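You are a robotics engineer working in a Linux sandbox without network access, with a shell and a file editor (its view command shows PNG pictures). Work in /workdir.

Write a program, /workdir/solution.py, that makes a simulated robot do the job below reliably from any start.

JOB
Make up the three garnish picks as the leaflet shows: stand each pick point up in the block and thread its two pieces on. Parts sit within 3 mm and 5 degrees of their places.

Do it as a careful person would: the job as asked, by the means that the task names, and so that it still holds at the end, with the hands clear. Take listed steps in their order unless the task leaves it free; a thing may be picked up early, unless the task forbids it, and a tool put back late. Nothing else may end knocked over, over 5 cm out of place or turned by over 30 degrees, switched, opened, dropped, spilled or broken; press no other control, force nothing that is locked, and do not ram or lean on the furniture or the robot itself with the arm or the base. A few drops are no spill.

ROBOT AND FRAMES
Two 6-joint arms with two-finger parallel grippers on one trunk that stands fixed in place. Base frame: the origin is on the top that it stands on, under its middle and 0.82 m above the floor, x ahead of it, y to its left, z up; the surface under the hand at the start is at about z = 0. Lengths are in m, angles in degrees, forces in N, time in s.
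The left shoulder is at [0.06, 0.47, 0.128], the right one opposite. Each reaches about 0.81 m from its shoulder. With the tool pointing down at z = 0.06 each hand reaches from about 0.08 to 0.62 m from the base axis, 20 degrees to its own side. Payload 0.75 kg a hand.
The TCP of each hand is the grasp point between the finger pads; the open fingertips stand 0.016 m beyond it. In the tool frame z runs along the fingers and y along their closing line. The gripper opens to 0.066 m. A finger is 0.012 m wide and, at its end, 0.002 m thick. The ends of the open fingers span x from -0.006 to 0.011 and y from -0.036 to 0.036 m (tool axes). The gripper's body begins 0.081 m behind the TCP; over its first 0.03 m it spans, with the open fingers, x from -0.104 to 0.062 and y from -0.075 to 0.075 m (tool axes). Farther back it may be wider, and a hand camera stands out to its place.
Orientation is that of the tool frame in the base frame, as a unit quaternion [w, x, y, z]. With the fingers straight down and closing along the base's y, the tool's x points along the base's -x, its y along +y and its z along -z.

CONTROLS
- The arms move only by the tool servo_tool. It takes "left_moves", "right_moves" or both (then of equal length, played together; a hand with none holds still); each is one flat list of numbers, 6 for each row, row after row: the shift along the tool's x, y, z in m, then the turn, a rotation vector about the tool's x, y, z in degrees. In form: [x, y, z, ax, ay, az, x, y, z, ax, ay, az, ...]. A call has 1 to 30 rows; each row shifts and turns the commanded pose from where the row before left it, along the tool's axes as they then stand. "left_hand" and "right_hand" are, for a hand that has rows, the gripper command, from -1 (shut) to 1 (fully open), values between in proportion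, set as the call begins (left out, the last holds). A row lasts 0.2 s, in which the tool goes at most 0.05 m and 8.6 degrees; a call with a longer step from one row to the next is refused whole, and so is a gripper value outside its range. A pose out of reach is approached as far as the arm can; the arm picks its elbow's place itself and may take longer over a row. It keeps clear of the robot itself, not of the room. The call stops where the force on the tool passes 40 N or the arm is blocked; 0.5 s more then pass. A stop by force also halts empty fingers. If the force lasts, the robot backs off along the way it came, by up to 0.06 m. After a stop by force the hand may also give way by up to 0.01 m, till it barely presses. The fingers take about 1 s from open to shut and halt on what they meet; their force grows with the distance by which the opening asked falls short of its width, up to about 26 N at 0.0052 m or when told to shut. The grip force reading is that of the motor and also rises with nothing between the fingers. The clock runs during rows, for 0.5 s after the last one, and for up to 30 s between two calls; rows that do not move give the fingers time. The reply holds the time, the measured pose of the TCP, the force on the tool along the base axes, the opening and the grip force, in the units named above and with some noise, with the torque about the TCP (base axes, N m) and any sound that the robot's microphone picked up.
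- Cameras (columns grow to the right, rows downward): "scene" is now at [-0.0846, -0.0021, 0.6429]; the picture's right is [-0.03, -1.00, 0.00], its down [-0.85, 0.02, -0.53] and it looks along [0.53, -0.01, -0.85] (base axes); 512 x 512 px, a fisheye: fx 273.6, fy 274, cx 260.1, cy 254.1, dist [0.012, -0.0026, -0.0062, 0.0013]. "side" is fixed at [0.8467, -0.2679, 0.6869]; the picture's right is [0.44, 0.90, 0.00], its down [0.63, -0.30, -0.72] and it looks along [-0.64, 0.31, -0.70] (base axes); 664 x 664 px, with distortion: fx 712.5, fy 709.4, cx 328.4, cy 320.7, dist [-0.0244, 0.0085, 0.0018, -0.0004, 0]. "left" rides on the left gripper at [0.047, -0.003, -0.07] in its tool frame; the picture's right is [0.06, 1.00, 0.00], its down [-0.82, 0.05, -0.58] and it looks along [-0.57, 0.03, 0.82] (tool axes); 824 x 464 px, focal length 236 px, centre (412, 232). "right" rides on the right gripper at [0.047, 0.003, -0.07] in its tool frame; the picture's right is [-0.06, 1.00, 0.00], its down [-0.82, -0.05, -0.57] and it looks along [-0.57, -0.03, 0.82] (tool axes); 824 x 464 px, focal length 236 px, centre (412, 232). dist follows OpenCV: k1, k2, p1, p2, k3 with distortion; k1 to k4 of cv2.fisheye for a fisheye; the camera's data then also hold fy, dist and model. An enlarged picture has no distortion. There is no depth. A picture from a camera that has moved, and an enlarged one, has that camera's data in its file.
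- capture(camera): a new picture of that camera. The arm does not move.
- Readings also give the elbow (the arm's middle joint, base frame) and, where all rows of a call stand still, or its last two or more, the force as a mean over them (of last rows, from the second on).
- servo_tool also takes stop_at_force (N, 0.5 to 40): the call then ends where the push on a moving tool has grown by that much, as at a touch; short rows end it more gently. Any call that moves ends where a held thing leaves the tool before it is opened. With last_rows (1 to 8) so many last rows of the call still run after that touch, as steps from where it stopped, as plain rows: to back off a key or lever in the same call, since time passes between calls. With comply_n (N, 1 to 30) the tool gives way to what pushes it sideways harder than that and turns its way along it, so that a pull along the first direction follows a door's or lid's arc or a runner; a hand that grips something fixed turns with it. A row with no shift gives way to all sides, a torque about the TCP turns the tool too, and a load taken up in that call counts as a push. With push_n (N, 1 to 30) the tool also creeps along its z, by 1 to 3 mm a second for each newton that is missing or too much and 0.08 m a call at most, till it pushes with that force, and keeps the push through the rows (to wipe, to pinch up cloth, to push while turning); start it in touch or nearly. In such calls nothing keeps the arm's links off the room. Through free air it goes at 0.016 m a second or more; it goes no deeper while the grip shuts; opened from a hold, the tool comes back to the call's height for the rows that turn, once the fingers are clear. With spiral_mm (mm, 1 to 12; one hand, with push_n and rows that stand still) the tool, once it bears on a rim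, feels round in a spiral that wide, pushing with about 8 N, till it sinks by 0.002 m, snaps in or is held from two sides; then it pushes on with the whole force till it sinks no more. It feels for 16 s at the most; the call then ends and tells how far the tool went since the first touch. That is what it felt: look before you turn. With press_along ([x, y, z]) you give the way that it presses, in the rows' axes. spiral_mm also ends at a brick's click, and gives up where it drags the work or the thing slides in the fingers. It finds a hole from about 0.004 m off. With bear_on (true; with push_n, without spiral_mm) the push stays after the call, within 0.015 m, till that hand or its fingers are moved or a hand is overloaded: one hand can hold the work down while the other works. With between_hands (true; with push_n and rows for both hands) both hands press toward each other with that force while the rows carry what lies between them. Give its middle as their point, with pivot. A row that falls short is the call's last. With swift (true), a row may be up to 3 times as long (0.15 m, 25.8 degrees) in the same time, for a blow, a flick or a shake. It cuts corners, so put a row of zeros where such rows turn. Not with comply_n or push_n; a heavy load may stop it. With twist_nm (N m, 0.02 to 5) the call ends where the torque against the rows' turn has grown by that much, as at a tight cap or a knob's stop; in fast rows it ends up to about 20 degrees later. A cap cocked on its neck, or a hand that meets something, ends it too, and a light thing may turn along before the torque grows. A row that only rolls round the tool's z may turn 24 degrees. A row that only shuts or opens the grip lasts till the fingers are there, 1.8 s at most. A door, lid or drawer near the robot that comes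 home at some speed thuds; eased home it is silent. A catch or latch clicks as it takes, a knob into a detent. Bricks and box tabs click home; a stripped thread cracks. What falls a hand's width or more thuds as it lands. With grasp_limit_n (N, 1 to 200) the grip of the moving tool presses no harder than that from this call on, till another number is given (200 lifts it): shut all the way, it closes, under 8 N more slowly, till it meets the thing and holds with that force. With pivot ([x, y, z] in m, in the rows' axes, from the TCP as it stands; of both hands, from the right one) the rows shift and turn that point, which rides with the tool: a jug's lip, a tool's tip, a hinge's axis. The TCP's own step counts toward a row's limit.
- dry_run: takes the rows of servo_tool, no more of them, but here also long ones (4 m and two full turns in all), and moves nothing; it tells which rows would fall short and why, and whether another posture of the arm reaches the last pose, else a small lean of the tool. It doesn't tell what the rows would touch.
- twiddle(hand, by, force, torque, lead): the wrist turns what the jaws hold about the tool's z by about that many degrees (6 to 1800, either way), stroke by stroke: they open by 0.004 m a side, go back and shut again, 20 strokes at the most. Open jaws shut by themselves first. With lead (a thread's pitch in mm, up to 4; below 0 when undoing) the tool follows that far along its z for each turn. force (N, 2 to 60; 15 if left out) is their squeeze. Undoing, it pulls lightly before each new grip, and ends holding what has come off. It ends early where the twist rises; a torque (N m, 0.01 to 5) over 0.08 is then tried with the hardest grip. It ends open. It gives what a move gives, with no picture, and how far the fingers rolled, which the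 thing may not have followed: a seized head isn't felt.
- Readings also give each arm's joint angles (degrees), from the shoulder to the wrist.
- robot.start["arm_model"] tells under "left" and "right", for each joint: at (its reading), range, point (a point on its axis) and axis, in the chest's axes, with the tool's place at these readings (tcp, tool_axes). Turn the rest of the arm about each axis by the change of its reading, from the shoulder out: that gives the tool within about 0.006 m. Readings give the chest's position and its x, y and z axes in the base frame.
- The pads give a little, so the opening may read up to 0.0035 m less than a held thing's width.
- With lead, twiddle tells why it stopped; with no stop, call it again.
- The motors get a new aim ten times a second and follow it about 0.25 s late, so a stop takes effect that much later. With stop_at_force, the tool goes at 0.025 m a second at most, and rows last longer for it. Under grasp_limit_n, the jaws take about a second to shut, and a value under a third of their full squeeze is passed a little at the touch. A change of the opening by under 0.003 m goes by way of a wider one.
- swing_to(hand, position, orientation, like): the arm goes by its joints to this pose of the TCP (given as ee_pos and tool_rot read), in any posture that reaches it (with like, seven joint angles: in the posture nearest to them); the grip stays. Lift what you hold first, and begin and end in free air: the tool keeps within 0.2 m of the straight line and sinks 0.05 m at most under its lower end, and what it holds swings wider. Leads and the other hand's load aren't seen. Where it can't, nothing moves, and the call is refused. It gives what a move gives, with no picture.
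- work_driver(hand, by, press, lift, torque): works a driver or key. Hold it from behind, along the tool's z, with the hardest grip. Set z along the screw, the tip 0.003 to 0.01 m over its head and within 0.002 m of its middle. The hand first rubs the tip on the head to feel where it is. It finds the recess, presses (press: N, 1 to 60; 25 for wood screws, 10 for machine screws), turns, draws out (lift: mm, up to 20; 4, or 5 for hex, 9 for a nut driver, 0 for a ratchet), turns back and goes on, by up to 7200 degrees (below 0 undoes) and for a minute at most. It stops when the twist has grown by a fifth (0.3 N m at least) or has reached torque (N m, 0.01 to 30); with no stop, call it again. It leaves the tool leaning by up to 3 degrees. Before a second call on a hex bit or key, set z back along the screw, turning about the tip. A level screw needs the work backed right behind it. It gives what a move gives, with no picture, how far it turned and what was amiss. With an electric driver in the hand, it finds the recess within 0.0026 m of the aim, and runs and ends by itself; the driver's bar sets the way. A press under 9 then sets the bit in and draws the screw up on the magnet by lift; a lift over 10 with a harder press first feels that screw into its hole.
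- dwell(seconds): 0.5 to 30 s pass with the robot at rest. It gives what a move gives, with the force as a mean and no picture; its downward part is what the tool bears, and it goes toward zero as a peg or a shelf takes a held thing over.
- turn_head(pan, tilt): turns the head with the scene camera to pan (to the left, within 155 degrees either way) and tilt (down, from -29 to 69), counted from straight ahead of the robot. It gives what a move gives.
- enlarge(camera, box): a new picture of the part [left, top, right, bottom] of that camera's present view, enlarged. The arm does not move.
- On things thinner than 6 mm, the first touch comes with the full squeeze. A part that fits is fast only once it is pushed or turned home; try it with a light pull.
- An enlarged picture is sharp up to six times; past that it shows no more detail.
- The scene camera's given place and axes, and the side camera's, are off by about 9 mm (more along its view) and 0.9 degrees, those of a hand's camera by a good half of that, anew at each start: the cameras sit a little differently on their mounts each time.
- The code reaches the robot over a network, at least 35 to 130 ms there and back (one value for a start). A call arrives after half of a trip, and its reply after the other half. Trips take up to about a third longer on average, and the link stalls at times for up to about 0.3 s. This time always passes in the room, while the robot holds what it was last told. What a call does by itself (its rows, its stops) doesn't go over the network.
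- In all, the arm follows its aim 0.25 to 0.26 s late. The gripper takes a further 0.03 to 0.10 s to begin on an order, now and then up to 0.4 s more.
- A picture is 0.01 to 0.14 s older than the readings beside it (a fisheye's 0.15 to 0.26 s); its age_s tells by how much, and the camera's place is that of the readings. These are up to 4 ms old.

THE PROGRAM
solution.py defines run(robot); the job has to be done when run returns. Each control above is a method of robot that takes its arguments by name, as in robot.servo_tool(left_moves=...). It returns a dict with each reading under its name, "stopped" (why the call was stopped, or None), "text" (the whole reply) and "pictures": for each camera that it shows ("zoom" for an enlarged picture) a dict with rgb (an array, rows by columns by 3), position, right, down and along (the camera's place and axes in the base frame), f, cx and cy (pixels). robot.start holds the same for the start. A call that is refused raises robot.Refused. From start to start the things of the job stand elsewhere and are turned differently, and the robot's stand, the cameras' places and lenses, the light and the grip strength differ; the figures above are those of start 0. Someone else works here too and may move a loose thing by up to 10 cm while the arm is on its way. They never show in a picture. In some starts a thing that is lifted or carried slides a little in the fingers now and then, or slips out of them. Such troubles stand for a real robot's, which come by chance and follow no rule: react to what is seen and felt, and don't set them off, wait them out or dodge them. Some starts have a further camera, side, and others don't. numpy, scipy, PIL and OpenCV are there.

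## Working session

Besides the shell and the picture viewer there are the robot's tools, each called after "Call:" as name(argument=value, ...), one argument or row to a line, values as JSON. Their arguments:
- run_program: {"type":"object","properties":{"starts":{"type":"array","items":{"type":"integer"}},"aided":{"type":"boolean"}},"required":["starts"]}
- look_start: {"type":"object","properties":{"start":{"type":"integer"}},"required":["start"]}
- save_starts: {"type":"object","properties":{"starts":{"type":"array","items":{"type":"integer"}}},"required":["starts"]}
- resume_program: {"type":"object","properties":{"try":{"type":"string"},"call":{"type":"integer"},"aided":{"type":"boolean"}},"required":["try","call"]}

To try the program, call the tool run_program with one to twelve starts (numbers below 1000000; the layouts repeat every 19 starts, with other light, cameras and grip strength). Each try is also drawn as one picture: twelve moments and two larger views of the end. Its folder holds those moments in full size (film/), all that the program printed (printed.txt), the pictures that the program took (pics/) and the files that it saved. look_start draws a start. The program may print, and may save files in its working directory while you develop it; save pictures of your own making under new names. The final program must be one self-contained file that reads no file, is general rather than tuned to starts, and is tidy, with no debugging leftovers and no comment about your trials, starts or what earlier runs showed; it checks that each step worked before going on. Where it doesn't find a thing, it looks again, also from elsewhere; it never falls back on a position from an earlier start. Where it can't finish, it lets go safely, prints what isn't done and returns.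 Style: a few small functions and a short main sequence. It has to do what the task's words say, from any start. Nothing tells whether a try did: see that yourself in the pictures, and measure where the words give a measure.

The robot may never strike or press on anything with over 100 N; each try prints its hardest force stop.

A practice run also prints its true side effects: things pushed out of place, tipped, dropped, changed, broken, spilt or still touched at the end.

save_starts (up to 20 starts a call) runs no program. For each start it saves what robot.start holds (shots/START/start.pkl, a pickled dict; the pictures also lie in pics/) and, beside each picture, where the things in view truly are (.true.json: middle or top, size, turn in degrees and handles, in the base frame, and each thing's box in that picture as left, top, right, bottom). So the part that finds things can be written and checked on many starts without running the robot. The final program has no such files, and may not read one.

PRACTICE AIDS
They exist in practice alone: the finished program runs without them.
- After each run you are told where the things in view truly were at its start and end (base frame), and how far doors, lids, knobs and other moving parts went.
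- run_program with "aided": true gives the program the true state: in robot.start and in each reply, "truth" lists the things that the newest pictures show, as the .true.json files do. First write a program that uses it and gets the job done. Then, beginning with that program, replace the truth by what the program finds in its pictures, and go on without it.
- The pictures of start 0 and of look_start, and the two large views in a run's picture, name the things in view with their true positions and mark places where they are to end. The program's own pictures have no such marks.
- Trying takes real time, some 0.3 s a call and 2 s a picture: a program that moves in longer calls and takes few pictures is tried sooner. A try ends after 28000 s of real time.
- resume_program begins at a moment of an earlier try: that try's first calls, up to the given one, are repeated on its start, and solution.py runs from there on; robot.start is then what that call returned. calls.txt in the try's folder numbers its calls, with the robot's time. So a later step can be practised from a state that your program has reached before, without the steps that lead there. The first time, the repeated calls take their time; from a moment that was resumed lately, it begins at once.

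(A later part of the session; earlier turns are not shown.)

Call:
run_program(
  starts=[6,7,28,36,39,33,1,5,10,15,16,18],
  aided=true,
)

```text
start 6: the program ran to its end; ended at 543 s after 247 calls; force stops 0; side effects: none; picture: runs/031_start6/film.png
truly, at the start (base frame, m): pick block middle [0.229, 0.061, 0.027], turned 8.0 degrees; bamboo pick middle [0.278, 0.172, 0.016], turned -89.0 degrees; green olive middle [0.215, -0.046, 0.023], turned -65.0 degrees; black olive middle [0.167, -0.156, 0.009], turned 91.0 degrees; bamboo pick middle [0.277, 0.214, 0.016], turned -89.0 degrees; pitted cherry middle [0.133, -0.097, 0.011], turned -55.0 degrees; pitted cherry middle [0.402, 0.018, 0.01], turned 91.0 degrees; bamboo pick middle [0.277, 0.256, 0.016], turned -89.0 degrees; pearl onion middle [0.314, -0.252, 0.01], turned 92.0 degrees; green olive middle [0.236, -0.113, 0.023], turned -47.0 degrees; teal garnish board middle [0.283, 0.026, 0.005], turned -89.0 degrees; garnish leaflet middle [0.615, -0.029, 0.133], turned -75.0 degrees; top tool unit drawer middle [0.18, -0.022, -0.128], slid to 0.0 (shut 0.0, open 0.475); tumbler middle [0.245, -0.49, 0.046], turned -90.0 degrees
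truly, at the end (base frame, m): pick block middle [0.229, 0.061, 0.027], turned 8.0 degrees; bamboo pick middle [0.238, 0.103, 0.045], turned -124.0 degrees; green olive middle [0.215, -0.046, 0.023], turned -65.0 degrees; black olive middle [0.167, -0.156, 0.009], turned 91.0 degrees; bamboo pick middle [0.263, 0.114, 0.041], turned -145.0 degrees; pitted cherry middle [0.133, -0.097, 0.011], turned -55.0 degrees; pitted cherry middle [0.402, 0.018, 0.01], turned 91.0 degrees; bamboo pick middle [0.158, 0.058, 0.081], turned 99.0 degrees; pearl onion middle [0.314, -0.252, 0.01], turned 92.0 degrees; green olive middle [0.236, -0.113, 0.023], turned -47.0 degrees; tumbler middle [0.245, -0.49, 0.046], turned -90.0 degrees; shot glass middle [0.235, 0.63, 0.03], turned -90.0 degrees; coaster middle [0.26, -0.61, 0.003], turned -90.0 degrees; shot glass middle [0.235, 0.71, 0.03], turned -90.0 degrees; coaster middle [0.25, -0.74, 0.003], turned -70.0 degrees; soda button middle [0.065, -0.74, 0.041], slid to -0.0 (shut 0.0, open 0.004)
truly, parts that move: top tool unit drawer slides from 0 (shut) to 475 (open) mm: 0 at the start, 0 to 0 on the way, 0 at the end; soda button slides from 0 (shut) to 4 (open) mm: -0 at the start, -0 to -0 on the way, -0 at the end; second tool unit drawer slides from 0 (shut) to 475 (open) mm: 0 at the start, 0 to 0 on the way, 0 at the end
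Giving up: the pick is not where it should be.
Martini: not done, lacks green olive, black olive
Manhattan: not done, lacks pick, cherry, cherry
Gibson: not done, lacks pick, onion, green olive

start 7: the program ran to its end; ended at 1138 s after 556 calls; force stops 0; side effects: none; picture: runs/031_start7/film.png
truly, at the start (base frame, m): pick block middle [0.31, 0.02, 0.028], turned -90.0 degrees; bamboo pick middle [0.287, 0.166, 0.016], turned -90.0 degrees; green olive middle [0.185, -0.15, 0.013], turned 9.0 degrees; black olive middle [0.221, 0.101, 0.022], turned 167.0 degrees; bamboo pick middle [0.287, 0.208, 0.016], turned -90.0 degrees; pitted cherry middle [0.166, -0.197, 0.01], turned -105.0 degrees; pitted cherry middle [0.375, -0.223, 0.02], turned -67.0 degrees; bamboo pick middle [0.287, 0.25, 0.016], turned -90.0 degrees; pearl onion middle [0.155, -0.079, 0.01], turned 30.0 degrees; green olive middle [0.199, 0.022, 0.023], turned -25.0 degrees; teal garnish board middle [0.29, 0.02, 0.005], turned -90.0 degrees; tumbler middle [0.245, -0.49, 0.046], turned -90.0 degrees; garnish leaflet middle [0.638, 0.091, 0.133], turned -82.0 degrees; top tool unit drawer middle [0.18, -0.022, -0.128], slid to 0.0 (shut 0.0, open 0.475)
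truly, at the end (base frame, m): pick block middle [0.31, 0.02, 0.028], turned -90.0 degrees; bamboo pick middle [0.318, 0.09, 0.083], turned 180.0 degrees; green olive middle [0.319, -0.051, 0.09], turned 160.0 degrees; black olive middle [0.317, 0.089, 0.095], turned -98.0 degrees; bamboo pick middle [0.318, -0.05, 0.083], turned 180.0 degrees; pitted cherry middle [0.319, 0.02, 0.087], turned -96.0 degrees; pitted cherry middle [0.317, 0.019, 0.067], turned -49.0 degrees; bamboo pick middle [0.318, 0.02, 0.083], turned -90.0 degrees; pearl onion middle [0.318, -0.051, 0.067], turned -68.0 degrees; green olive middle [0.317, 0.09, 0.07], turned 62.0 degrees; tumbler middle [0.245, -0.49, 0.046], turned -90.0 degrees; shot glass middle [0.235, 0.63, 0.03], turned -90.0 degrees; coaster middle [0.26, -0.61, 0.003], turned -90.0 degrees; shot glass middle [0.235, 0.71, 0.03], turned -90.0 degrees; coaster middle [0.25, -0.74, 0.003], turned -70.0 degrees; soda button middle [0.065, -0.74, 0.041], slid to -0.0 (shut 0.0, open 0.004)
truly, parts that move: top tool unit drawer slides from 0 (shut) to 475 (open) mm: 0 at the start, 0 to 0 on the way, 0 at the end; soda button slides from 0 (shut) to 4 (open) mm: -0 at the start, -0 to -0 on the way, -0 at the end; second tool unit drawer slides from 0 (shut) to 475 (open) mm: 0 at the start, 0 to 0 on the way, 0 at the end; third tool unit drawer slides from 0 (shut) to 475 (open) mm: 0 at the start, 0 to 0 on the way, 0 at the end
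Martini: done
Manhattan: done
Gibson: done

start 28: the program ran to its end; ended at 1085 s after 532 calls; force stops 0; side effects: none; picture: runs/031_start28/film.png
truly, at the start (base frame, m): pick block middle [0.31, -0.18, 0.028], turned -90.0 degrees; bamboo pick middle [0.287, -0.034, 0.016], turned -90.0 degrees; green olive middle [0.398, -0.246, 0.013], turned -175.0 degrees; black olive middle [0.171, -0.123, 0.012], turned 44.0 degrees; bamboo pick middle [0.287, 0.008, 0.016], turned -90.0 degrees; pitted cherry middle [0.216, -0.481, 0.01], turned 99.0 degrees; pitted cherry middle [0.35, -0.335, 0.02], turned -41.0 degrees; bamboo pick middle [0.287, 0.05, 0.016], turned -90.0 degrees; pearl onion middle [0.181, -0.398, 0.01], turned 31.0 degrees; green olive middle [0.168, -0.238, 0.013], turned -33.0 degrees; shot glass middle [0.235, 0.43, 0.03], turned -90.0 degrees; shot glass middle [0.235, 0.51, 0.03], turned -90.0 degrees; teal garnish board middle [0.29, -0.18, 0.005], turned -90.0 degrees; garnish leaflet middle [0.644, -0.282, 0.133], turned -88.0 degrees
truly, at the end (base frame, m): pick block middle [0.31, -0.18, 0.028], turned -90.0 degrees; bamboo pick middle [0.318, -0.25, 0.083], turned -90.0 degrees; green olive middle [0.318, -0.252, 0.09], turned 52.0 degrees; black olive middle [0.318, -0.111, 0.095], turned -47.0 degrees; bamboo pick middle [0.318, -0.18, 0.083], turned -90.0 degrees; pitted cherry middle [0.317, -0.181, 0.087], turned -175.0 degrees; pitted cherry middle [0.317, -0.18, 0.067], turned -78.0 degrees; bamboo pick middle [0.318, -0.11, 0.083], turned -180.0 degrees; pearl onion middle [0.319, -0.25, 0.067], turned 20.0 degrees; green olive middle [0.318, -0.11, 0.07], turned -171.0 degrees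; shot glass middle [0.235, 0.43, 0.03], turned -90.0 degrees; shot glass middle [0.235, 0.51, 0.03], turned -90.0 degrees; tumbler middle [0.245, -0.69, 0.046], turned -90.0 degrees; teal garnish board middle [0.29, -0.18, 0.005], turned -90.0 degrees
truly, parts that move: top tool unit drawer slides from 0 (shut) to 475 (open) mm: 0 at the start, 0 to 0 on the way, 0 at the end; second tool unit drawer slides from 0 (shut) to 475 (open) mm: 0 at the start, 0 to 0 on the way, 0 at the end; third tool unit drawer slides from 0 (shut) to 475 (open) mm: 0 at the start, 0 to 0 on the way, 0 at the end
Martini: done
Manhattan: done
Gibson: done

start 36: the program ran to its end; ended at 1060 s after 514 calls; force stops 0; side effects: none; picture: runs/031_start36/film.png
truly, at the start (base frame, m): pick block middle [0.31, 0.038, 0.028], turned -90.0 degrees; bamboo pick middle [0.286, 0.184, 0.016], turned -90.0 degrees; green olive middle [0.238, -0.001, 0.023], turned 82.0 degrees; black olive middle [0.141, 0.043, 0.012], turned -151.0 degrees; bamboo pick middle [0.285, 0.226, 0.016], turned -90.0 degrees; pitted cherry middle [0.149, 0.0, 0.01], turned 154.0 degrees; pitted cherry middle [0.435, -0.188, 0.01], turned -65.0 degrees; bamboo pick middle [0.285, 0.268, 0.016], turned -90.0 degrees; pearl onion middle [0.275, -0.267, 0.01], turned 176.0 degrees; green olive middle [0.171, 0.177, 0.009], turned 114.0 degrees; teal garnish board middle [0.29, 0.038, 0.005], turned -90.0 degrees; garnish leaflet middle [0.614, -0.099, 0.133], turned -101.0 degrees; top tool unit drawer middle [0.18, -0.022, -0.128], slid to 0.0 (shut 0.0, open 0.475); tumbler middle [0.245, -0.49, 0.046], turned -90.0 degrees
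truly, at the end (base frame, m): pick block middle [0.31, 0.038, 0.028], turned -90.0 degrees; bamboo pick middle [0.318, 0.108, 0.083], turned 0.0 degrees; green olive middle [0.318, 0.107, 0.07], turned -51.0 degrees; black olive middle [0.318, 0.107, 0.095], turned 120.0 degrees; bamboo pick middle [0.318, -0.032, 0.083], turned -180.0 degrees; pitted cherry middle [0.318, 0.037, 0.067], turned 75.0 degrees; pitted cherry middle [0.318, 0.037, 0.087], turned -105.0 degrees; bamboo pick middle [0.317, 0.038, 0.083], turned -90.0 degrees; pearl onion middle [0.319, -0.032, 0.067], turned -38.0 degrees; green olive middle [0.318, -0.031, 0.09], turned -176.0 degrees; tumbler middle [0.245, -0.49, 0.046], turned -90.0 degrees; shot glass middle [0.235, 0.63, 0.03], turned -90.0 degrees; coaster middle [0.26, -0.61, 0.003], turned -90.0 degrees; shot glass middle [0.235, 0.71, 0.03], turned -90.0 degrees; coaster middle [0.25, -0.74, 0.003], turned -70.0 degrees; soda button middle [0.065, -0.74, 0.041], slid to -0.0 (shut 0.0, open 0.004)
truly, parts that move: top tool unit drawer slides from 0 (shut) to 475 (open) mm: 0 at the start, 0 to 0 on the way, 0 at the end; soda button slides from 0 (shut) to 4 (open) mm: -0 at the start, -0 to -0 on the way, -0 at the end
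Martini: done
Manhattan: done
Gibson: done

start 39: the program ran to its end; ended at 1475 s after 689 calls; force stops 0; side effects: none; picture: runs/031_start39/film.png
truly, at the start (base frame, m): pick block middle [0.155, 0.141, 0.023], turned 94.0 degrees; bamboo pick middle [0.294, 0.179, 0.016], turned -91.0 degrees; green olive middle [0.326, -0.081, 0.023], turned -59.0 degrees; black olive middle [0.311, 0.012, 0.022], turned 75.0 degrees; bamboo pick middle [0.294, 0.221, 0.016], turned -91.0 degrees; pitted cherry middle [0.299, 0.13, 0.02], turned -50.0 degrees; pitted cherry middle [0.317, -0.228, 0.011], turned -22.0 degrees; bamboo pick middle [0.295, 0.263, 0.016], turned -91.0 degrees; pearl onion middle [0.245, 0.059, 0.02], turned 157.0 degrees; green olive middle [0.203, -0.053, 0.023], turned 127.0 degrees; teal garnish board middle [0.294, 0.033, 0.005], turned -91.0 degrees; garnish leaflet middle [0.616, 0.035, 0.133], turned -71.0 degrees; top tool unit drawer middle [0.18, -0.022, -0.128], slid to 0.0 (shut 0.0, open 0.475)
truly, at the end (base frame, m): pick block middle [0.155, 0.141, 0.023], turned 94.0 degrees; bamboo pick middle [0.144, 0.07, 0.076], turned 94.0 degrees; green olive middle [0.144, 0.07, 0.063], turned 168.0 degrees; black olive middle [0.143, 0.071, 0.088], turned 45.0 degrees; bamboo pick middle [0.139, 0.14, 0.076], turned -86.0 degrees; pitted cherry middle [0.141, 0.14, 0.06], turned 5.0 degrees; pitted cherry middle [0.138, 0.139, 0.08], turned -25.0 degrees; bamboo pick middle [0.134, 0.21, 0.076], turned 94.0 degrees; pearl onion middle [0.136, 0.21, 0.06], turned -134.0 degrees; green olive middle [0.134, 0.209, 0.083], turned -41.0 degrees; tumbler middle [0.245, -0.49, 0.046], turned -90.0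 degrees; shot glass middle [0.235, 0.63, 0.03], turned -90.0 degrees; coaster middle [0.26, -0.61, 0.003], turned -90.0 degrees; shot glass middle [0.235, 0.71, 0.03], turned -90.0 degrees; coaster middle [0.25, -0.74, 0.003], turned -70.0 degrees; soda button middle [0.065, -0.74, 0.041], slid to -0.0 (shut 0.0, open 0.004)
truly, parts that move: top tool unit drawer slides from 0 (shut) to 475 (open) mm: 0 at the start, 0 to 0 on the way, 0 at the end; soda button slides from 0 (shut) to 4 (open) mm: -0 at the start, -0 to -0 on the way, -0 at the end; second tool unit drawer slides from 0 (shut) to 475 (open) mm: 0 at the start, 0 to 0 on the way, 0 at the end
Martini: done
Manhattan: done
Gibson: done

start 33: the program ran to its end; ended at 436 s after 235 calls; force stops 0; side effects: none; picture: runs/031_start33/film.png
truly, at the start (base frame, m): pick block middle [0.296, -0.094, 0.028], turned 165.0 degrees; bamboo pick middle [0.287, 0.016, 0.016], turned -90.0 degrees; green olive middle [0.323, -0.333, 0.023], turned 90.0 degrees; black olive middle [0.318, -0.433, 0.012], turned -114.0 degrees; bamboo pick middle [0.287, 0.058, 0.016], turned -90.0 degrees; pitted cherry middle [0.185, -0.396, 0.01], turned 94.0 degrees; pitted cherry middle [0.272, -0.213, 0.02], turned -75.0 degrees; bamboo pick middle [0.287, 0.1, 0.016], turned -90.0 degrees; pearl onion middle [0.163, -0.218, 0.01], turned 92.0 degrees; green olive middle [0.145, -0.267, 0.013], turned 173.0 degrees; shot glass middle [0.235, 0.48, 0.03], turned -90.0 degrees; tumbler middle [0.245, -0.64, 0.046], turned -90.0 degrees; shot glass middle [0.235, 0.56, 0.03], turned -90.0 degrees; coaster middle [0.26, -0.76, 0.003], turned -90.0 degrees; teal garnish board middle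 [0.29, -0.13, 0.005], turned -90.0 degrees
truly, at the end (base frame, m): pick block middle [0.296, -0.094, 0.028], turned 165.0 degrees; bamboo pick middle [0.287, 0.016, 0.016], turned -90.0 degrees; green olive middle [0.323, -0.333, 0.023], turned 90.0 degrees; black olive middle [0.318, -0.433, 0.012], turned -114.0 degrees; bamboo pick middle [0.288, -0.178, 0.032], turned -179.0 degrees; pitted cherry middle [0.185, -0.396, 0.01], turned 94.0 degrees; pitted cherry middle [0.272, -0.213, 0.02], turned -75.0 degrees; bamboo pick middle [0.361, -0.12, 0.083], turned 166.0 degrees; pearl onion middle [0.163, -0.218, 0.01], turned 92.0 degrees; green olive middle [0.145, -0.267, 0.013], turned 173.0 degrees; shot glass middle [0.235, 0.48, 0.03], turned -90.0 degrees; shot glass middle [0.235, 0.56, 0.03], turned -90.0 degrees; tumbler middle [0.245, -0.64, 0.046], turned -90.0 degrees; coaster middle [0.26, -0.76, 0.003], turned -90.0 degrees
truly, parts that move: top tool unit drawer slides from 0 (shut) to 475 (open) mm: 0 at the start, 0 to 0 on the way, 0 at the end; second tool unit drawer slides from 0 (shut) to 475 (open) mm: 0 at the start, 0 to 0 on the way, 0 at the end
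Giving up: the pick is not where it should be.
Martini: not done, lacks green olive, black olive
Manhattan: not done, lacks pick, cherry, cherry
Gibson: not done, lacks pick, onion, green olive

start 1: the program ran to its end; ended at 1118 s after 675 calls; force stops 0; side effects: none; picture: runs/031_start1/film.png
truly, at the start (base frame, m): pick block middle [0.155, 0.141, 0.023], turned 94.0 degrees; bamboo pick middle [0.294, 0.179, 0.016], turned -91.0 degrees; green olive middle [0.326, -0.081, 0.023], turned -59.0 degrees; black olive middle [0.311, 0.012, 0.022], turned 75.0 degrees; bamboo pick middle [0.294, 0.221, 0.016], turned -91.0 degrees; pitted cherry middle [0.299, 0.13, 0.02], turned -50.0 degrees; pitted cherry middle [0.317, -0.228, 0.011], turned -22.0 degrees; bamboo pick middle [0.295, 0.263, 0.016], turned -91.0 degrees; pearl onion middle [0.245, 0.059, 0.02], turned 157.0 degrees; green olive middle [0.203, -0.053, 0.023], turned 127.0 degrees; teal garnish board middle [0.294, 0.033, 0.005], turned -91.0 degrees; garnish leaflet middle [0.616, 0.035, 0.133], turned -71.0 degrees; top tool unit drawer middle [0.18, -0.022, -0.128], slid to 0.0 (shut 0.0, open 0.475); shot glass middle [0.235, 0.63, 0.03], turned -90.0 degrees
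truly, at the end (base frame, m): pick block middle [0.155, 0.141, 0.023], turned 94.0 degrees; bamboo pick middle [0.145, 0.071, 0.076], turned 94.0 degrees; green olive middle [0.326, -0.081, 0.023], turned -59.0 degrees; black olive middle [0.312, 0.012, 0.022], turned 75.0 degrees; bamboo pick middle [0.125, 0.142, 0.089], turned 94.0 degrees; pitted cherry middle [0.299, 0.13, 0.02], turned -50.0 degrees; pitted cherry middle [0.317, -0.228, 0.011], turned -23.0 degrees; bamboo pick middle [0.139, 0.14, 0.076], turned 94.0 degrees; pearl onion middle [0.245, 0.059, 0.02], turned 157.0 degrees; green olive middle [0.203, -0.053, 0.023], turned 127.0 degrees; tumbler middle [0.245, -0.49, 0.046], turned -90.0 degrees; shot glass middle [0.235, 0.63, 0.03], turned -90.0 degrees; coaster middle [0.26, -0.61, 0.003], turned -90.0 degrees; shot glass middle [0.235, 0.71, 0.03], turned -90.0 degrees; coaster middle [0.25, -0.74, 0.003], turned -70.0 degrees; soda button middle [0.065, -0.74, 0.041], slid to -0.0 (shut 0.0, open 0.004)
truly, parts that move: top tool unit drawer slides from 0 (shut) to 475 (open) mm: 0 at the start, 0 to 0 on the way, 0 at the end; soda button slides from 0 (shut) to 4 (open) mm: -0 at the start, -0 to -0 on the way, -0 at the end; second tool unit drawer slides from 0 (shut) to 475 (open) mm: 0 at the start, 0 to 0 on the way, 0 at the end
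Giving up: the next part is nowhere to be seen.
Martini: not done, lacks green olive, black olive
Manhattan: not done, lacks cherry, cherry
Gibson: not done, lacks pick, onion, green olive

start 5: the program ran to its end; ended at 1095 s after 700 calls; force stops 0; side effects: none; picture: runs/031_start5/film.png
truly, at the start (base frame, m): pick block middle [0.159, 0.039, 0.023], turned 98.0 degrees; bamboo pick middle [0.297, 0.168, 0.016], turned -89.0 degrees; green olive middle [0.357, 0.091, 0.023], turned 69.0 degrees; black olive middle [0.291, -0.01, 0.022], turned -114.0 degrees; bamboo pick middle [0.296, 0.21, 0.016], turned -89.0 degrees; pitted cherry middle [0.158, -0.22, 0.01], turned -39.0 degrees; pitted cherry middle [0.229, -0.196, 0.02], turned 131.0 degrees; bamboo pick middle [0.296, 0.252, 0.016], turned -89.0 degrees; pearl onion middle [0.317, -0.239, 0.01], turned 22.0 degrees; green olive middle [0.277, 0.127, 0.023], turned -135.0 degrees; teal garnish board middle [0.302, 0.022, 0.005], turned -89.0 degrees; garnish leaflet middle [0.616, -0.111, 0.133], turned -101.0 degrees; tumbler middle [0.245, -0.49, 0.046], turned -90.0 degrees; top tool unit drawer middle [0.18, -0.022, -0.128], slid to 0.0 (shut 0.0, open 0.475)
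truly, at the end (base frame, m): pick block middle [0.159, 0.039, 0.023], turned 98.0 degrees; bamboo pick middle [0.153, -0.033, 0.076], turned 97.0 degrees; green olive middle [0.357, 0.091, 0.023], turned 69.0 degrees; black olive middle [0.291, -0.01, 0.022], turned -114.0 degrees; bamboo pick middle [0.143, 0.037, 0.076], turned 98.0 degrees; pitted cherry middle [0.158, -0.22, 0.01], turned -39.0 degrees; pitted cherry middle [0.229, -0.196, 0.02], turned 131.0 degrees; bamboo pick middle [0.206, 0.061, 0.016], turned -171.0 degrees; pearl onion middle [0.317, -0.239, 0.01], turned 22.0 degrees; green olive middle [0.277, 0.127, 0.023], turned -135.0 degrees; tumbler middle [0.245, -0.49, 0.046], turned -90.0 degrees; shot glass middle [0.235, 0.63, 0.03], turned -90.0 degrees; coaster middle [0.26, -0.61, 0.003], turned -90.0 degrees; shot glass middle [0.235, 0.71, 0.03], turned -90.0 degrees; coaster middle [0.25, -0.74, 0.003], turned -70.0 degrees; soda button middle [0.065, -0.74, 0.041], slid to -0.0 (shut 0.0, open 0.004)
truly, parts that move: top tool unit drawer slides from 0 (shut) to 475 (open) mm: 0 at the start, 0 to 0 on the way, 0 at the end; soda button slides from 0 (shut) to 4 (open) mm: -0 at the start, -0 to -0 on the way, -0 at the end; second tool unit drawer slides from 0 (shut) to 475 (open) mm: 0 at the start, 0 to 0 on the way, 0 at the end
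Giving up: the next part is nowhere to be seen.
Martini: not done, lacks green olive, black olive
Manhattan: not done, lacks cherry, cherry
Gibson: not done, lacks pick, onion, green olive

start 10: the program ran to its end; ended at 624 s after 344 calls; force stops 0; side effects: none; picture: runs/031_start10/film.png
truly, at the start (base frame, m): pick block middle [0.314, 0.031, 0.028], turned -87.0 degrees; bamboo pick middle [0.284, 0.176, 0.016], turned -87.0 degrees; green olive middle [0.305, -0.116, 0.023], turned -147.0 degrees; black olive middle [0.252, -0.166, 0.022], turned 131.0 degrees; bamboo pick middle [0.282, 0.218, 0.016], turned -87.0 degrees; pitted cherry middle [0.144, -0.183, 0.01], turned 172.0 degrees; pitted cherry middle [0.184, 0.031, 0.01], turned 26.0 degrees; bamboo pick middle [0.28, 0.26, 0.016], turned -87.0 degrees; pearl onion middle [0.173, -0.268, 0.01], turned -110.0 degrees; green olive middle [0.24, -0.041, 0.023], turned 30.0 degrees; teal garnish board middle [0.294, 0.03, 0.005], turned -87.0 degrees; garnish leaflet middle [0.614, 0.095, 0.133], turned -105.0 degrees; tumbler middle [0.245, -0.49, 0.046], turned -90.0 degrees; top tool unit drawer middle [0.18, -0.022, -0.128], slid to 0.0 (shut 0.0, open 0.475)
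truly, at the end (base frame, m): pick block middle [0.314, 0.031, 0.028], turned -87.0 degrees; bamboo pick middle [0.321, 0.032, 0.083], turned -87.0 degrees; green olive middle [0.305, -0.116, 0.023], turned -147.0 degrees; black olive middle [0.252, -0.166, 0.022], turned 131.0 degrees; bamboo pick middle [0.318, 0.102, 0.083], turned -176.0 degrees; pitted cherry middle [0.144, -0.183, 0.01], turned 172.0 degrees; pitted cherry middle [0.184, 0.031, 0.01], turned 26.0 degrees; bamboo pick middle [0.296, 0.18, 0.033], turned -177.0 degrees; pearl onion middle [0.173, -0.268, 0.01], turned -110.0 degrees; green olive middle [0.24, -0.041, 0.023], turned 30.0 degrees; tumbler middle [0.245, -0.49, 0.046], turned -90.0 degrees; shot glass middle [0.235, 0.63, 0.03], turned -90.0 degrees; coaster middle [0.26, -0.61, 0.003], turned -90.0 degrees; shot glass middle [0.235, 0.71, 0.03], turned -90.0 degrees; coaster middle [0.25, -0.74, 0.003], turned -70.0 degrees; soda button middle [0.065, -0.74, 0.041], slid to -0.0 (shut 0.0, open 0.004)
truly, parts that move: top tool unit drawer slides from 0 (shut) to 475 (open) mm: 0 at the start, 0 to 0 on the way, 0 at the end; soda button slides from 0 (shut) to 4 (open) mm: -0 at the start, -0 to -0 on the way, -0 at the end; second tool unit drawer slides from 0 (shut) to 475 (open) mm: 0 at the start, 0 to 0 on the way, 0 at the end
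Giving up: the pick is not where it should be.
Martini: not done, lacks green olive, black olive
Manhattan: not done, lacks cherry, cherry
Gibson: not done, lacks pick, onion, green olive

start 15: the program ran to its end; ended at 1061 s after 513 calls; force stops 0; side effects: none; picture: runs/031_start15/film.png
truly, at the start (base frame, m): pick block middle [0.31, 0.016, 0.028], turned -91.0 degrees; bamboo pick middle [0.291, 0.162, 0.016], turned -91.0 degrees; green olive middle [0.17, -0.184, 0.009], turned 53.0 degrees; black olive middle [0.136, 0.003, 0.012], turned -105.0 degrees; bamboo pick middle [0.292, 0.204, 0.016], turned -91.0 degrees; pitted cherry middle [0.234, 0.038, 0.02], turned 56.0 degrees; pitted cherry middle [0.307, -0.201, 0.02], turned -166.0 degrees; bamboo pick middle [0.293, 0.246, 0.016], turned -91.0 degrees; pearl onion middle [0.206, -0.093, 0.02], turned -37.0 degrees; green olive middle [0.158, -0.091, 0.013], turned -17.0 degrees; teal garnish board middle [0.29, 0.016, 0.005], turned -91.0 degrees; garnish leaflet middle [0.546, 0.089, 0.133], turned -101.0 degrees; tumbler middle [0.245, -0.49, 0.046], turned -90.0 degrees; top tool unit drawer middle [0.18, -0.022, -0.128], slid to 0.0 (shut 0.0, open 0.475)
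truly, at the end (base frame, m): pick block middle [0.31, 0.016, 0.028], turned -91.0 degrees; bamboo pick middle [0.32, 0.085, 0.083], turned -91.0 degrees; green olive middle [0.315, -0.055, 0.09], turned -121.0 degrees; black olive middle [0.321, 0.086, 0.095], turned -172.0 degrees; bamboo pick middle [0.316, -0.055, 0.083], turned -90.0 degrees; pitted cherry middle [0.319, 0.014, 0.087], turned -53.0 degrees; pitted cherry middle [0.319, 0.016, 0.067], turned -172.0 degrees; bamboo pick middle [0.319, 0.015, 0.083], turned 179.0 degrees; pearl onion middle [0.317, -0.055, 0.067], turned 10.0 degrees; green olive middle [0.32, 0.086, 0.07], turned 72.0 degrees; tumbler middle [0.245, -0.49, 0.046], turned -90.0 degrees; shot glass middle [0.235, 0.63, 0.03], turned -90.0 degrees; coaster middle [0.26, -0.61, 0.003], turned -90.0 degrees; shot glass middle [0.235, 0.71, 0.03], turned -90.0 degrees; coaster middle [0.25, -0.74, 0.003], turned -70.0 degrees; soda button middle [0.065, -0.74, 0.041], slid to -0.0 (shut 0.0, open 0.004)
truly, parts that move: top tool unit drawer slides from 0 (shut) to 475 (open) mm: 0 at the start, 0 to 0 on the way, 0 at the end; soda button slides from 0 (shut) to 4 (open) mm: -0 at the start, -0 to -0 on the way, -0 at the end; second tool unit drawer slides from 0 (shut) to 475 (open) mm: 0 at the start, 0 to 0 on the way, 0 at the end
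Martini: done
Manhattan: done
Gibson: done

start 16: the program ran to its end; ended at 1046 s after 524 calls; force stops 0; side effects: none; picture: runs/031_start16/film.png
truly, at the start (base frame, m): pick block middle [0.23, -0.147, 0.027], turned -24.0 degrees; bamboo pick middle [0.299, 0.016, 0.016], turned -91.0 degrees; green olive middle [0.383, -0.114, 0.023], turned -23.0 degrees; black olive middle [0.176, -0.274, 0.012], turned 126.0 degrees; bamboo pick middle [0.3, 0.058, 0.016], turned -91.0 degrees; pitted cherry middle [0.236, -0.413, 0.01], turned -105.0 degrees; pitted cherry middle [0.432, -0.242, 0.01], turned -176.0 degrees; bamboo pick middle [0.3, 0.1, 0.016], turned -91.0 degrees; pearl onion middle [0.298, -0.424, 0.01], turned -102.0 degrees; green olive middle [0.18, -0.338, 0.013], turned -83.0 degrees; shot glass middle [0.235, 0.48, 0.03], turned -90.0 degrees; shot glass middle [0.235, 0.56, 0.03], turned -90.0 degrees; teal garnish board middle [0.3, -0.13, 0.005], turned -91.0 degrees; tumbler middle [0.245, -0.64, 0.046], turned -90.0 degrees
truly, at the end (base frame, m): pick block middle [0.229, -0.147, 0.027], turned -24.0 degrees; bamboo pick middle [0.167, -0.112, 0.08], turned 156.0 degrees; green olive middle [0.167, -0.112, 0.067], turned -76.0 degrees; black olive middle [0.166, -0.112, 0.092], turned -155.0 degrees; bamboo pick middle [0.295, -0.169, 0.083], turned 158.0 degrees; pitted cherry middle [0.23, -0.14, 0.086], turned 161.0 degrees; pitted cherry middle [0.23, -0.141, 0.066], turned 159.0 degrees; bamboo pick middle [0.231, -0.14, 0.082], turned 156.0 degrees; pearl onion middle [0.294, -0.169, 0.067], turned -106.0 degrees; green olive middle [0.293, -0.169, 0.09], turned 110.0 degrees; shot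 glass middle [0.235, 0.48, 0.03], turned -90.0 degrees; shot glass middle [0.235, 0.56, 0.03], turned -90.0 degrees; tumbler middle [0.245, -0.64, 0.046], turned -90.0 degrees; coaster middle [0.26, -0.76, 0.003], turned -90.0 degrees
truly, parts that move: top tool unit drawer slides from 0 (shut) to 475 (open) mm: 0 at the start, 0 to 0 on the way, 0 at the end
Martini: done
Manhattan: done
Gibson: done

start 18: the program ran to its end; ended at 1496 s after 741 calls; force stops 0; side effects: none; picture: runs/031_start18/film.png
truly, at the start (base frame, m): pick block middle [0.253, 0.049, 0.027], turned 162.0 degrees; bamboo pick middle [0.287, 0.166, 0.016], turned -90.0 degrees; green olive middle [0.208, -0.255, 0.009], turned 176.0 degrees; black olive middle [0.238, -0.285, 0.012], turned -43.0 degrees; bamboo pick middle [0.287, 0.208, 0.016], turned -90.0 degrees; pitted cherry middle [0.29, -0.157, 0.02], turned -165.0 degrees; pitted cherry middle [0.369, -0.212, 0.02], turned -49.0 degrees; bamboo pick middle [0.287, 0.25, 0.016], turned -90.0 degrees; pearl onion middle [0.178, -0.123, 0.01], turned 141.0 degrees; green olive middle [0.294, -0.097, 0.023], turned 158.0 degrees; teal garnish board middle [0.29, 0.02, 0.005], turned -90.0 degrees; garnish leaflet middle [0.564, 0.148, 0.133], turned -75.0 degrees; tumbler middle [0.245, -0.49, 0.046], turned -90.0 degrees; top tool unit drawer middle [0.18, -0.022, -0.128], slid to 0.0 (shut 0.0, open 0.475)
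truly, at the end (base frame, m): pick block middle [0.253, 0.049, 0.027], turned 162.0 degrees; bamboo pick middle [0.316, 0.019, 0.083], turned 162.0 degrees; green olive middle [0.184, 0.062, 0.088], turned -97.0 degrees; black olive middle [0.315, 0.02, 0.095], turned -161.0 degrees; bamboo pick middle [0.183, 0.063, 0.081], turned -108.0 degrees; pitted cherry middle [0.249, 0.04, 0.066], turned -147.0 degrees; pitted cherry middle [0.249, 0.042, 0.086], turned -65.0 degrees; bamboo pick middle [0.249, 0.041, 0.082], turned 162.0 degrees; pearl onion middle [0.183, 0.063, 0.065], turned 164.0 degrees; green olive middle [0.315, 0.019, 0.07], turned 158.0 degrees; tumbler middle [0.245, -0.49, 0.046], turned -90.0 degrees; shot glass middle [0.235, 0.63, 0.03], turned -90.0 degrees; coaster middle [0.26, -0.61, 0.003], turned -90.0 degrees; shot glass middle [0.235, 0.71, 0.03], turned -90.0 degrees; coaster middle [0.25, -0.74, 0.003], turned -70.0 degrees; soda button middle [0.065, -0.74, 0.041], slid to -0.0 (shut 0.0, open 0.004)
truly, parts that move: top tool unit drawer slides from 0 (shut) to 475 (open) mm: 0 at the start, 0 to 0 on the way, 0 at the end; soda button slides from 0 (shut) to 4 (open) mm: -0 at the start, -0 to -0 on the way, -0 at the end
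Giving up: the cherry is not where it should be.
Martini: done
Manhattan: not done, lacks cherry
Gibson: done
```

```bash
cd /workdir && grep -n "DROP\|NEXT\|SETBACK\|CHECKP" runs/031_start5/log.txt | cut -c1-140 | head -30; grep "identify" runs/031_start5/log.txt | sed -n '1,200p' | awk '{print $1,$2,$3,$6}' | tr '\n' ' ' | cut -c1-2500
```

```text
22:[88 174] CHECKPOINT [0, 0, 0]
23:[95 174] NEXT 0 left pick 0.07 [0.26 0.17 0.02] -40
48:[115 235] SETBACK the left arm was stopped: stopped in row 2 (left hand): it sank and bears again, or is held from two sides; the command
53:[121 253] CHECKPOINT [1, 0, 0]
54:[128 253] NEXT 1 left pick 0.07 [0.26 0.25 0.02] -40
68:[140 290] DROP pick [0.23 0.1  0.13]
71:[143 295] SETBACK the test drop 1
72:[143 295] CHECKPOINT [1, 0, 0]
75:[155 303] SETBACK the pick is not where it should be
77:[156 303] SETBACK the pick is not where it should be
79:[157 303] SETBACK the pick is not where it should be
81:[158 303] SETBACK the pick is not where it should be
84:[160 303] NEXT 1 left pick 0.07 [0.26 0.21 0.02] -40
109:[181 370] SETBACK the left arm was stopped: stopped in row 2 (left hand): it sank and bears again, or is held from two sides; the comman
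114:[187 388] CHECKPOINT [1, 1, 0]
116:[195 388] SETBACK the pick is not where it should be
118:[196 388] SETBACK the pick is not where it should be
120:[197 388] SETBACK the pick is not where it should be
122:[198 388] SETBACK the pick is not where it should be
124:[199 388] SETBACK the pick is not where it should be
126:[200 388] SETBACK the pick is not where it should be
128:[201 388] SETBACK the pick is not where it should be
130:[202 388] SETBACK the pick is not where it should be
132:[203 388] SETBACK the pick is not where it should be
134:[204 388] SETBACK the pick is not where it should be
136:[205 388] SETBACK the pick is not where it should be
138:[206 388] SETBACK the pick is not where it should be
140:[209 402] SETBACK the pick is not where it should be
142:[210 402] SETBACK the pick is not where it should be
144:[211 402] SETBACK the pick is not where it should be
[22 15] fit#7 0.66 [23 15] fit#8 0.70 [24 15] fit#9 0.69 [25 15] fit#10 olive [25 15] fit#11 olive [26 15] fit#12 olive [26 15] fit#13 olive [27 15] fit#14 olive [27 15] fit#15 olive [28 15] fit#16 0.56 [28 15] fit#17 0.64 [29 15] fit#18 0.66 [29 15] fit#19 0.65 [30 15] fit#20 0.58 [30 15] fit#21 0.59 [154 303] fit#100 0.61 [155 303] fit#101 0.39 [156 303] fit#102 0.28 [157 303] fit#103 0.35 [158 303] fit#104 0.28 [159 303] fit#105 0.61 [160 303] fit#106 0.39 [195 388] fit#121 0.28 [196 388] fit#122 0.28 [197 388] fit#123 0.29 [198 388] fit#124 0.26 [199 388] fit#125 0.27 [200 388] fit#126 0.21 [201 388] fit#127 0.27 [202 388] fit#128 0.28 [203 388] fit#129 0.30 [204 388] fit#130 0.26 [205 388] fit#131 0.27 [206 388] fit#132 0.21 [209 402] fit#133 0.25 [210 402] fit#134 0.23 [211 402] fit#135 0.22 [212 402] fit#136 0.26 [213 402] fit#137 0.24 [214 402] fit#138 0.26 [215 402] fit#139 0.25 [216 402]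 fit#140 0.24 [217 402] fit#141 0.23 [218 402] fit#142 0.25 [219 402] fit#143 0.25 [220 402] fit#144 0.28 [230 438] fit#145 0.20 [231 438] fit#146 0.20 [232 438] fit#147 0.21 [233 438] fit#148 0.21 [234 438] fit#149 0.19 [235 438] fit#150 0.23 [236 438] fit#151 0.23 [237 438] fit#152 0.19 [238 438] fit#153 0.21 [239 438] fit#154 0.19 [240 438] fit#155 0.21 [241 438] fit#156 0.25 [259 494] fit#157 0.20 [260 494] fit#158 0.20 [261 494] fit#159 0.26 [262 494] fit#160 0.23 [263 494] fit#161 0.28 [264 494] fit#162 0.20 [265 494] fit#163 0.20 [266 494] fit#164 0.20 [267 494] fit#165 0.29 [268 494] fit#166 0.22 [269 494] fit#167 0.27 [270 494] fit#168 0.19 [280 504] fit#174 0.28 [281 504] fit#175 0.28 [282 504] fit#176 0.29 [283 504] fit#177 0.24 [284 504] fit#178 0.28 [285 504] fit#179 0.21 [286 504] fit#180 0.28 [287 504] fit#181 0.29 [288 504] fit#182 0.29 [289 504] fit#183 0.25 [290 504] fit#184 0.28 [291 504] fit#185 0.24 [294 519] fit#186 0.25 [295 519] fit#187 0.25 [296 519] fit#188 0.26 [297 519] fit#189 0.22 [298 519] fit#190 0.23 [299 519] fit#191 0.26 [300 519] fit#192 0.19 [301 519] fit#193 0.26 [302 519] fit#194 0.27 [303 519] fit#195 0.23 [304 519] fit#196 0.23 [305 519] fit#197 0.26 [315 555] fit#198 0.25 [316 555] fit#199 0.21 [317 555] fit#200 0.24 [318 555] fit#201 0.22 [319 555] fit#202 0.21 [320 555] fit#203 0.24 [321 555] fit#204 0.21 [322 555] fit#205 0.22 [323 555] fit#206 0.23 [324 555] fit#207 0.22 [325 555] fit#208 0.22 [326 555] fit#209 0.23 [344 612] fit#210 0.29 [345 612] fit#211 0.24 [346 612] fit#212 0.21 [347 612] fit#213 0.21 [348 612] fi
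```

```bash
cd /workdir && cat pv.py; python pv.py 031_start5 194 208 229 258 2>&1 | tail -2
```

```text
"""pv.py RUN n... : montage of program pictures"""
from dv import *
ims=[];lab=[];H=400
for a in sys.argv[1:]:
    if 'start' in a: run=a; continue
    if a[:2]=='-s': H=int(a[2:]); continue
    i=cv2.imread(f'/workdir/runs/{run}/my/{a}.png')[...,::-1]; ims.append(cv2.resize(i,None,fx=H/i.shape[0],fy=H/i.shape[0],interpolation=cv2.INTER_AREA)); lab.append(run[9:]+':'+a)
sheet(ims,'v/m.png',min(len(ims),max(1,1650//max(i.shape[1] for i in ims))),labels=lab)
```

View /workdir/v/m.png

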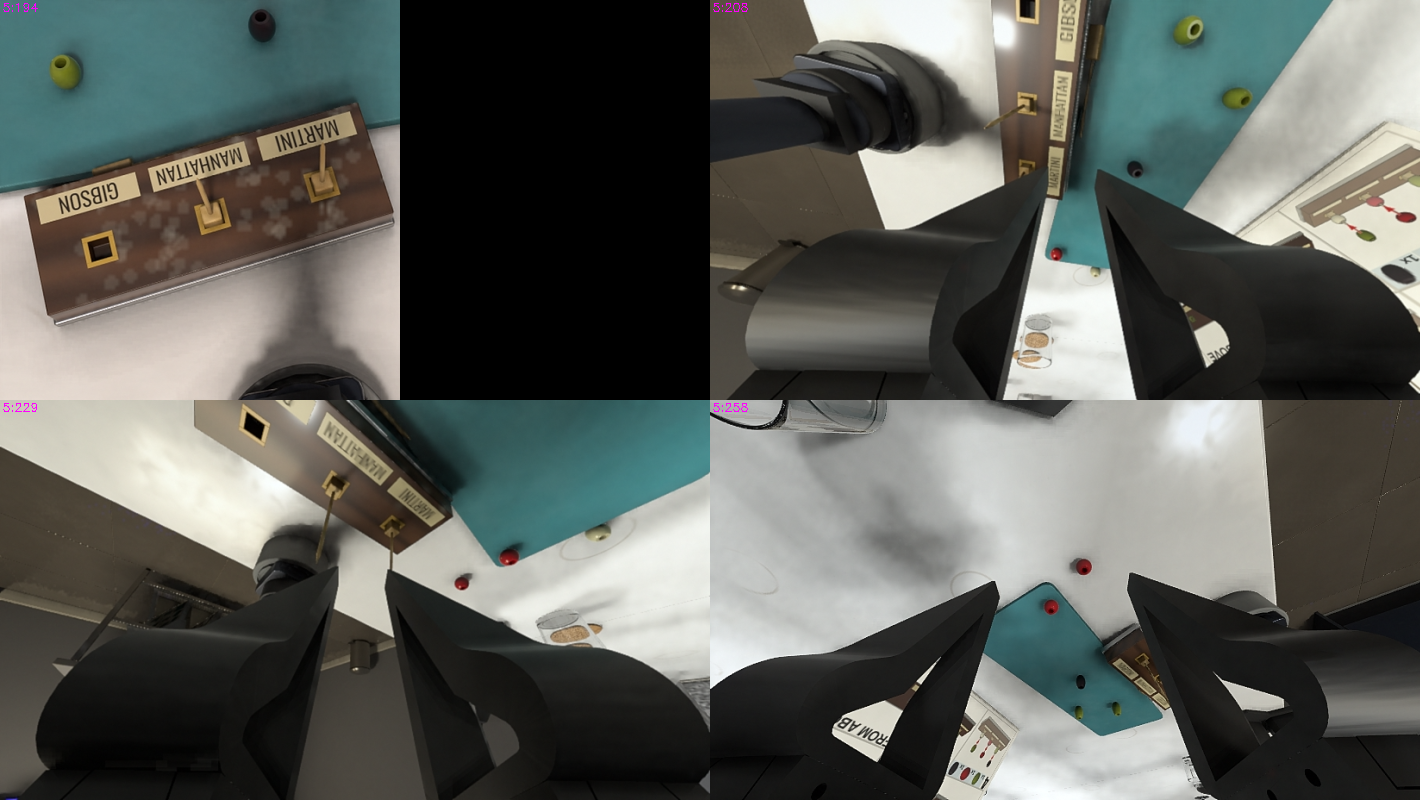

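```bash
cd /workdir && cp core.py solution.py && cp core.py cand_032.py && awk 'length>120' solution.py | wc -l
```

```text
0
```

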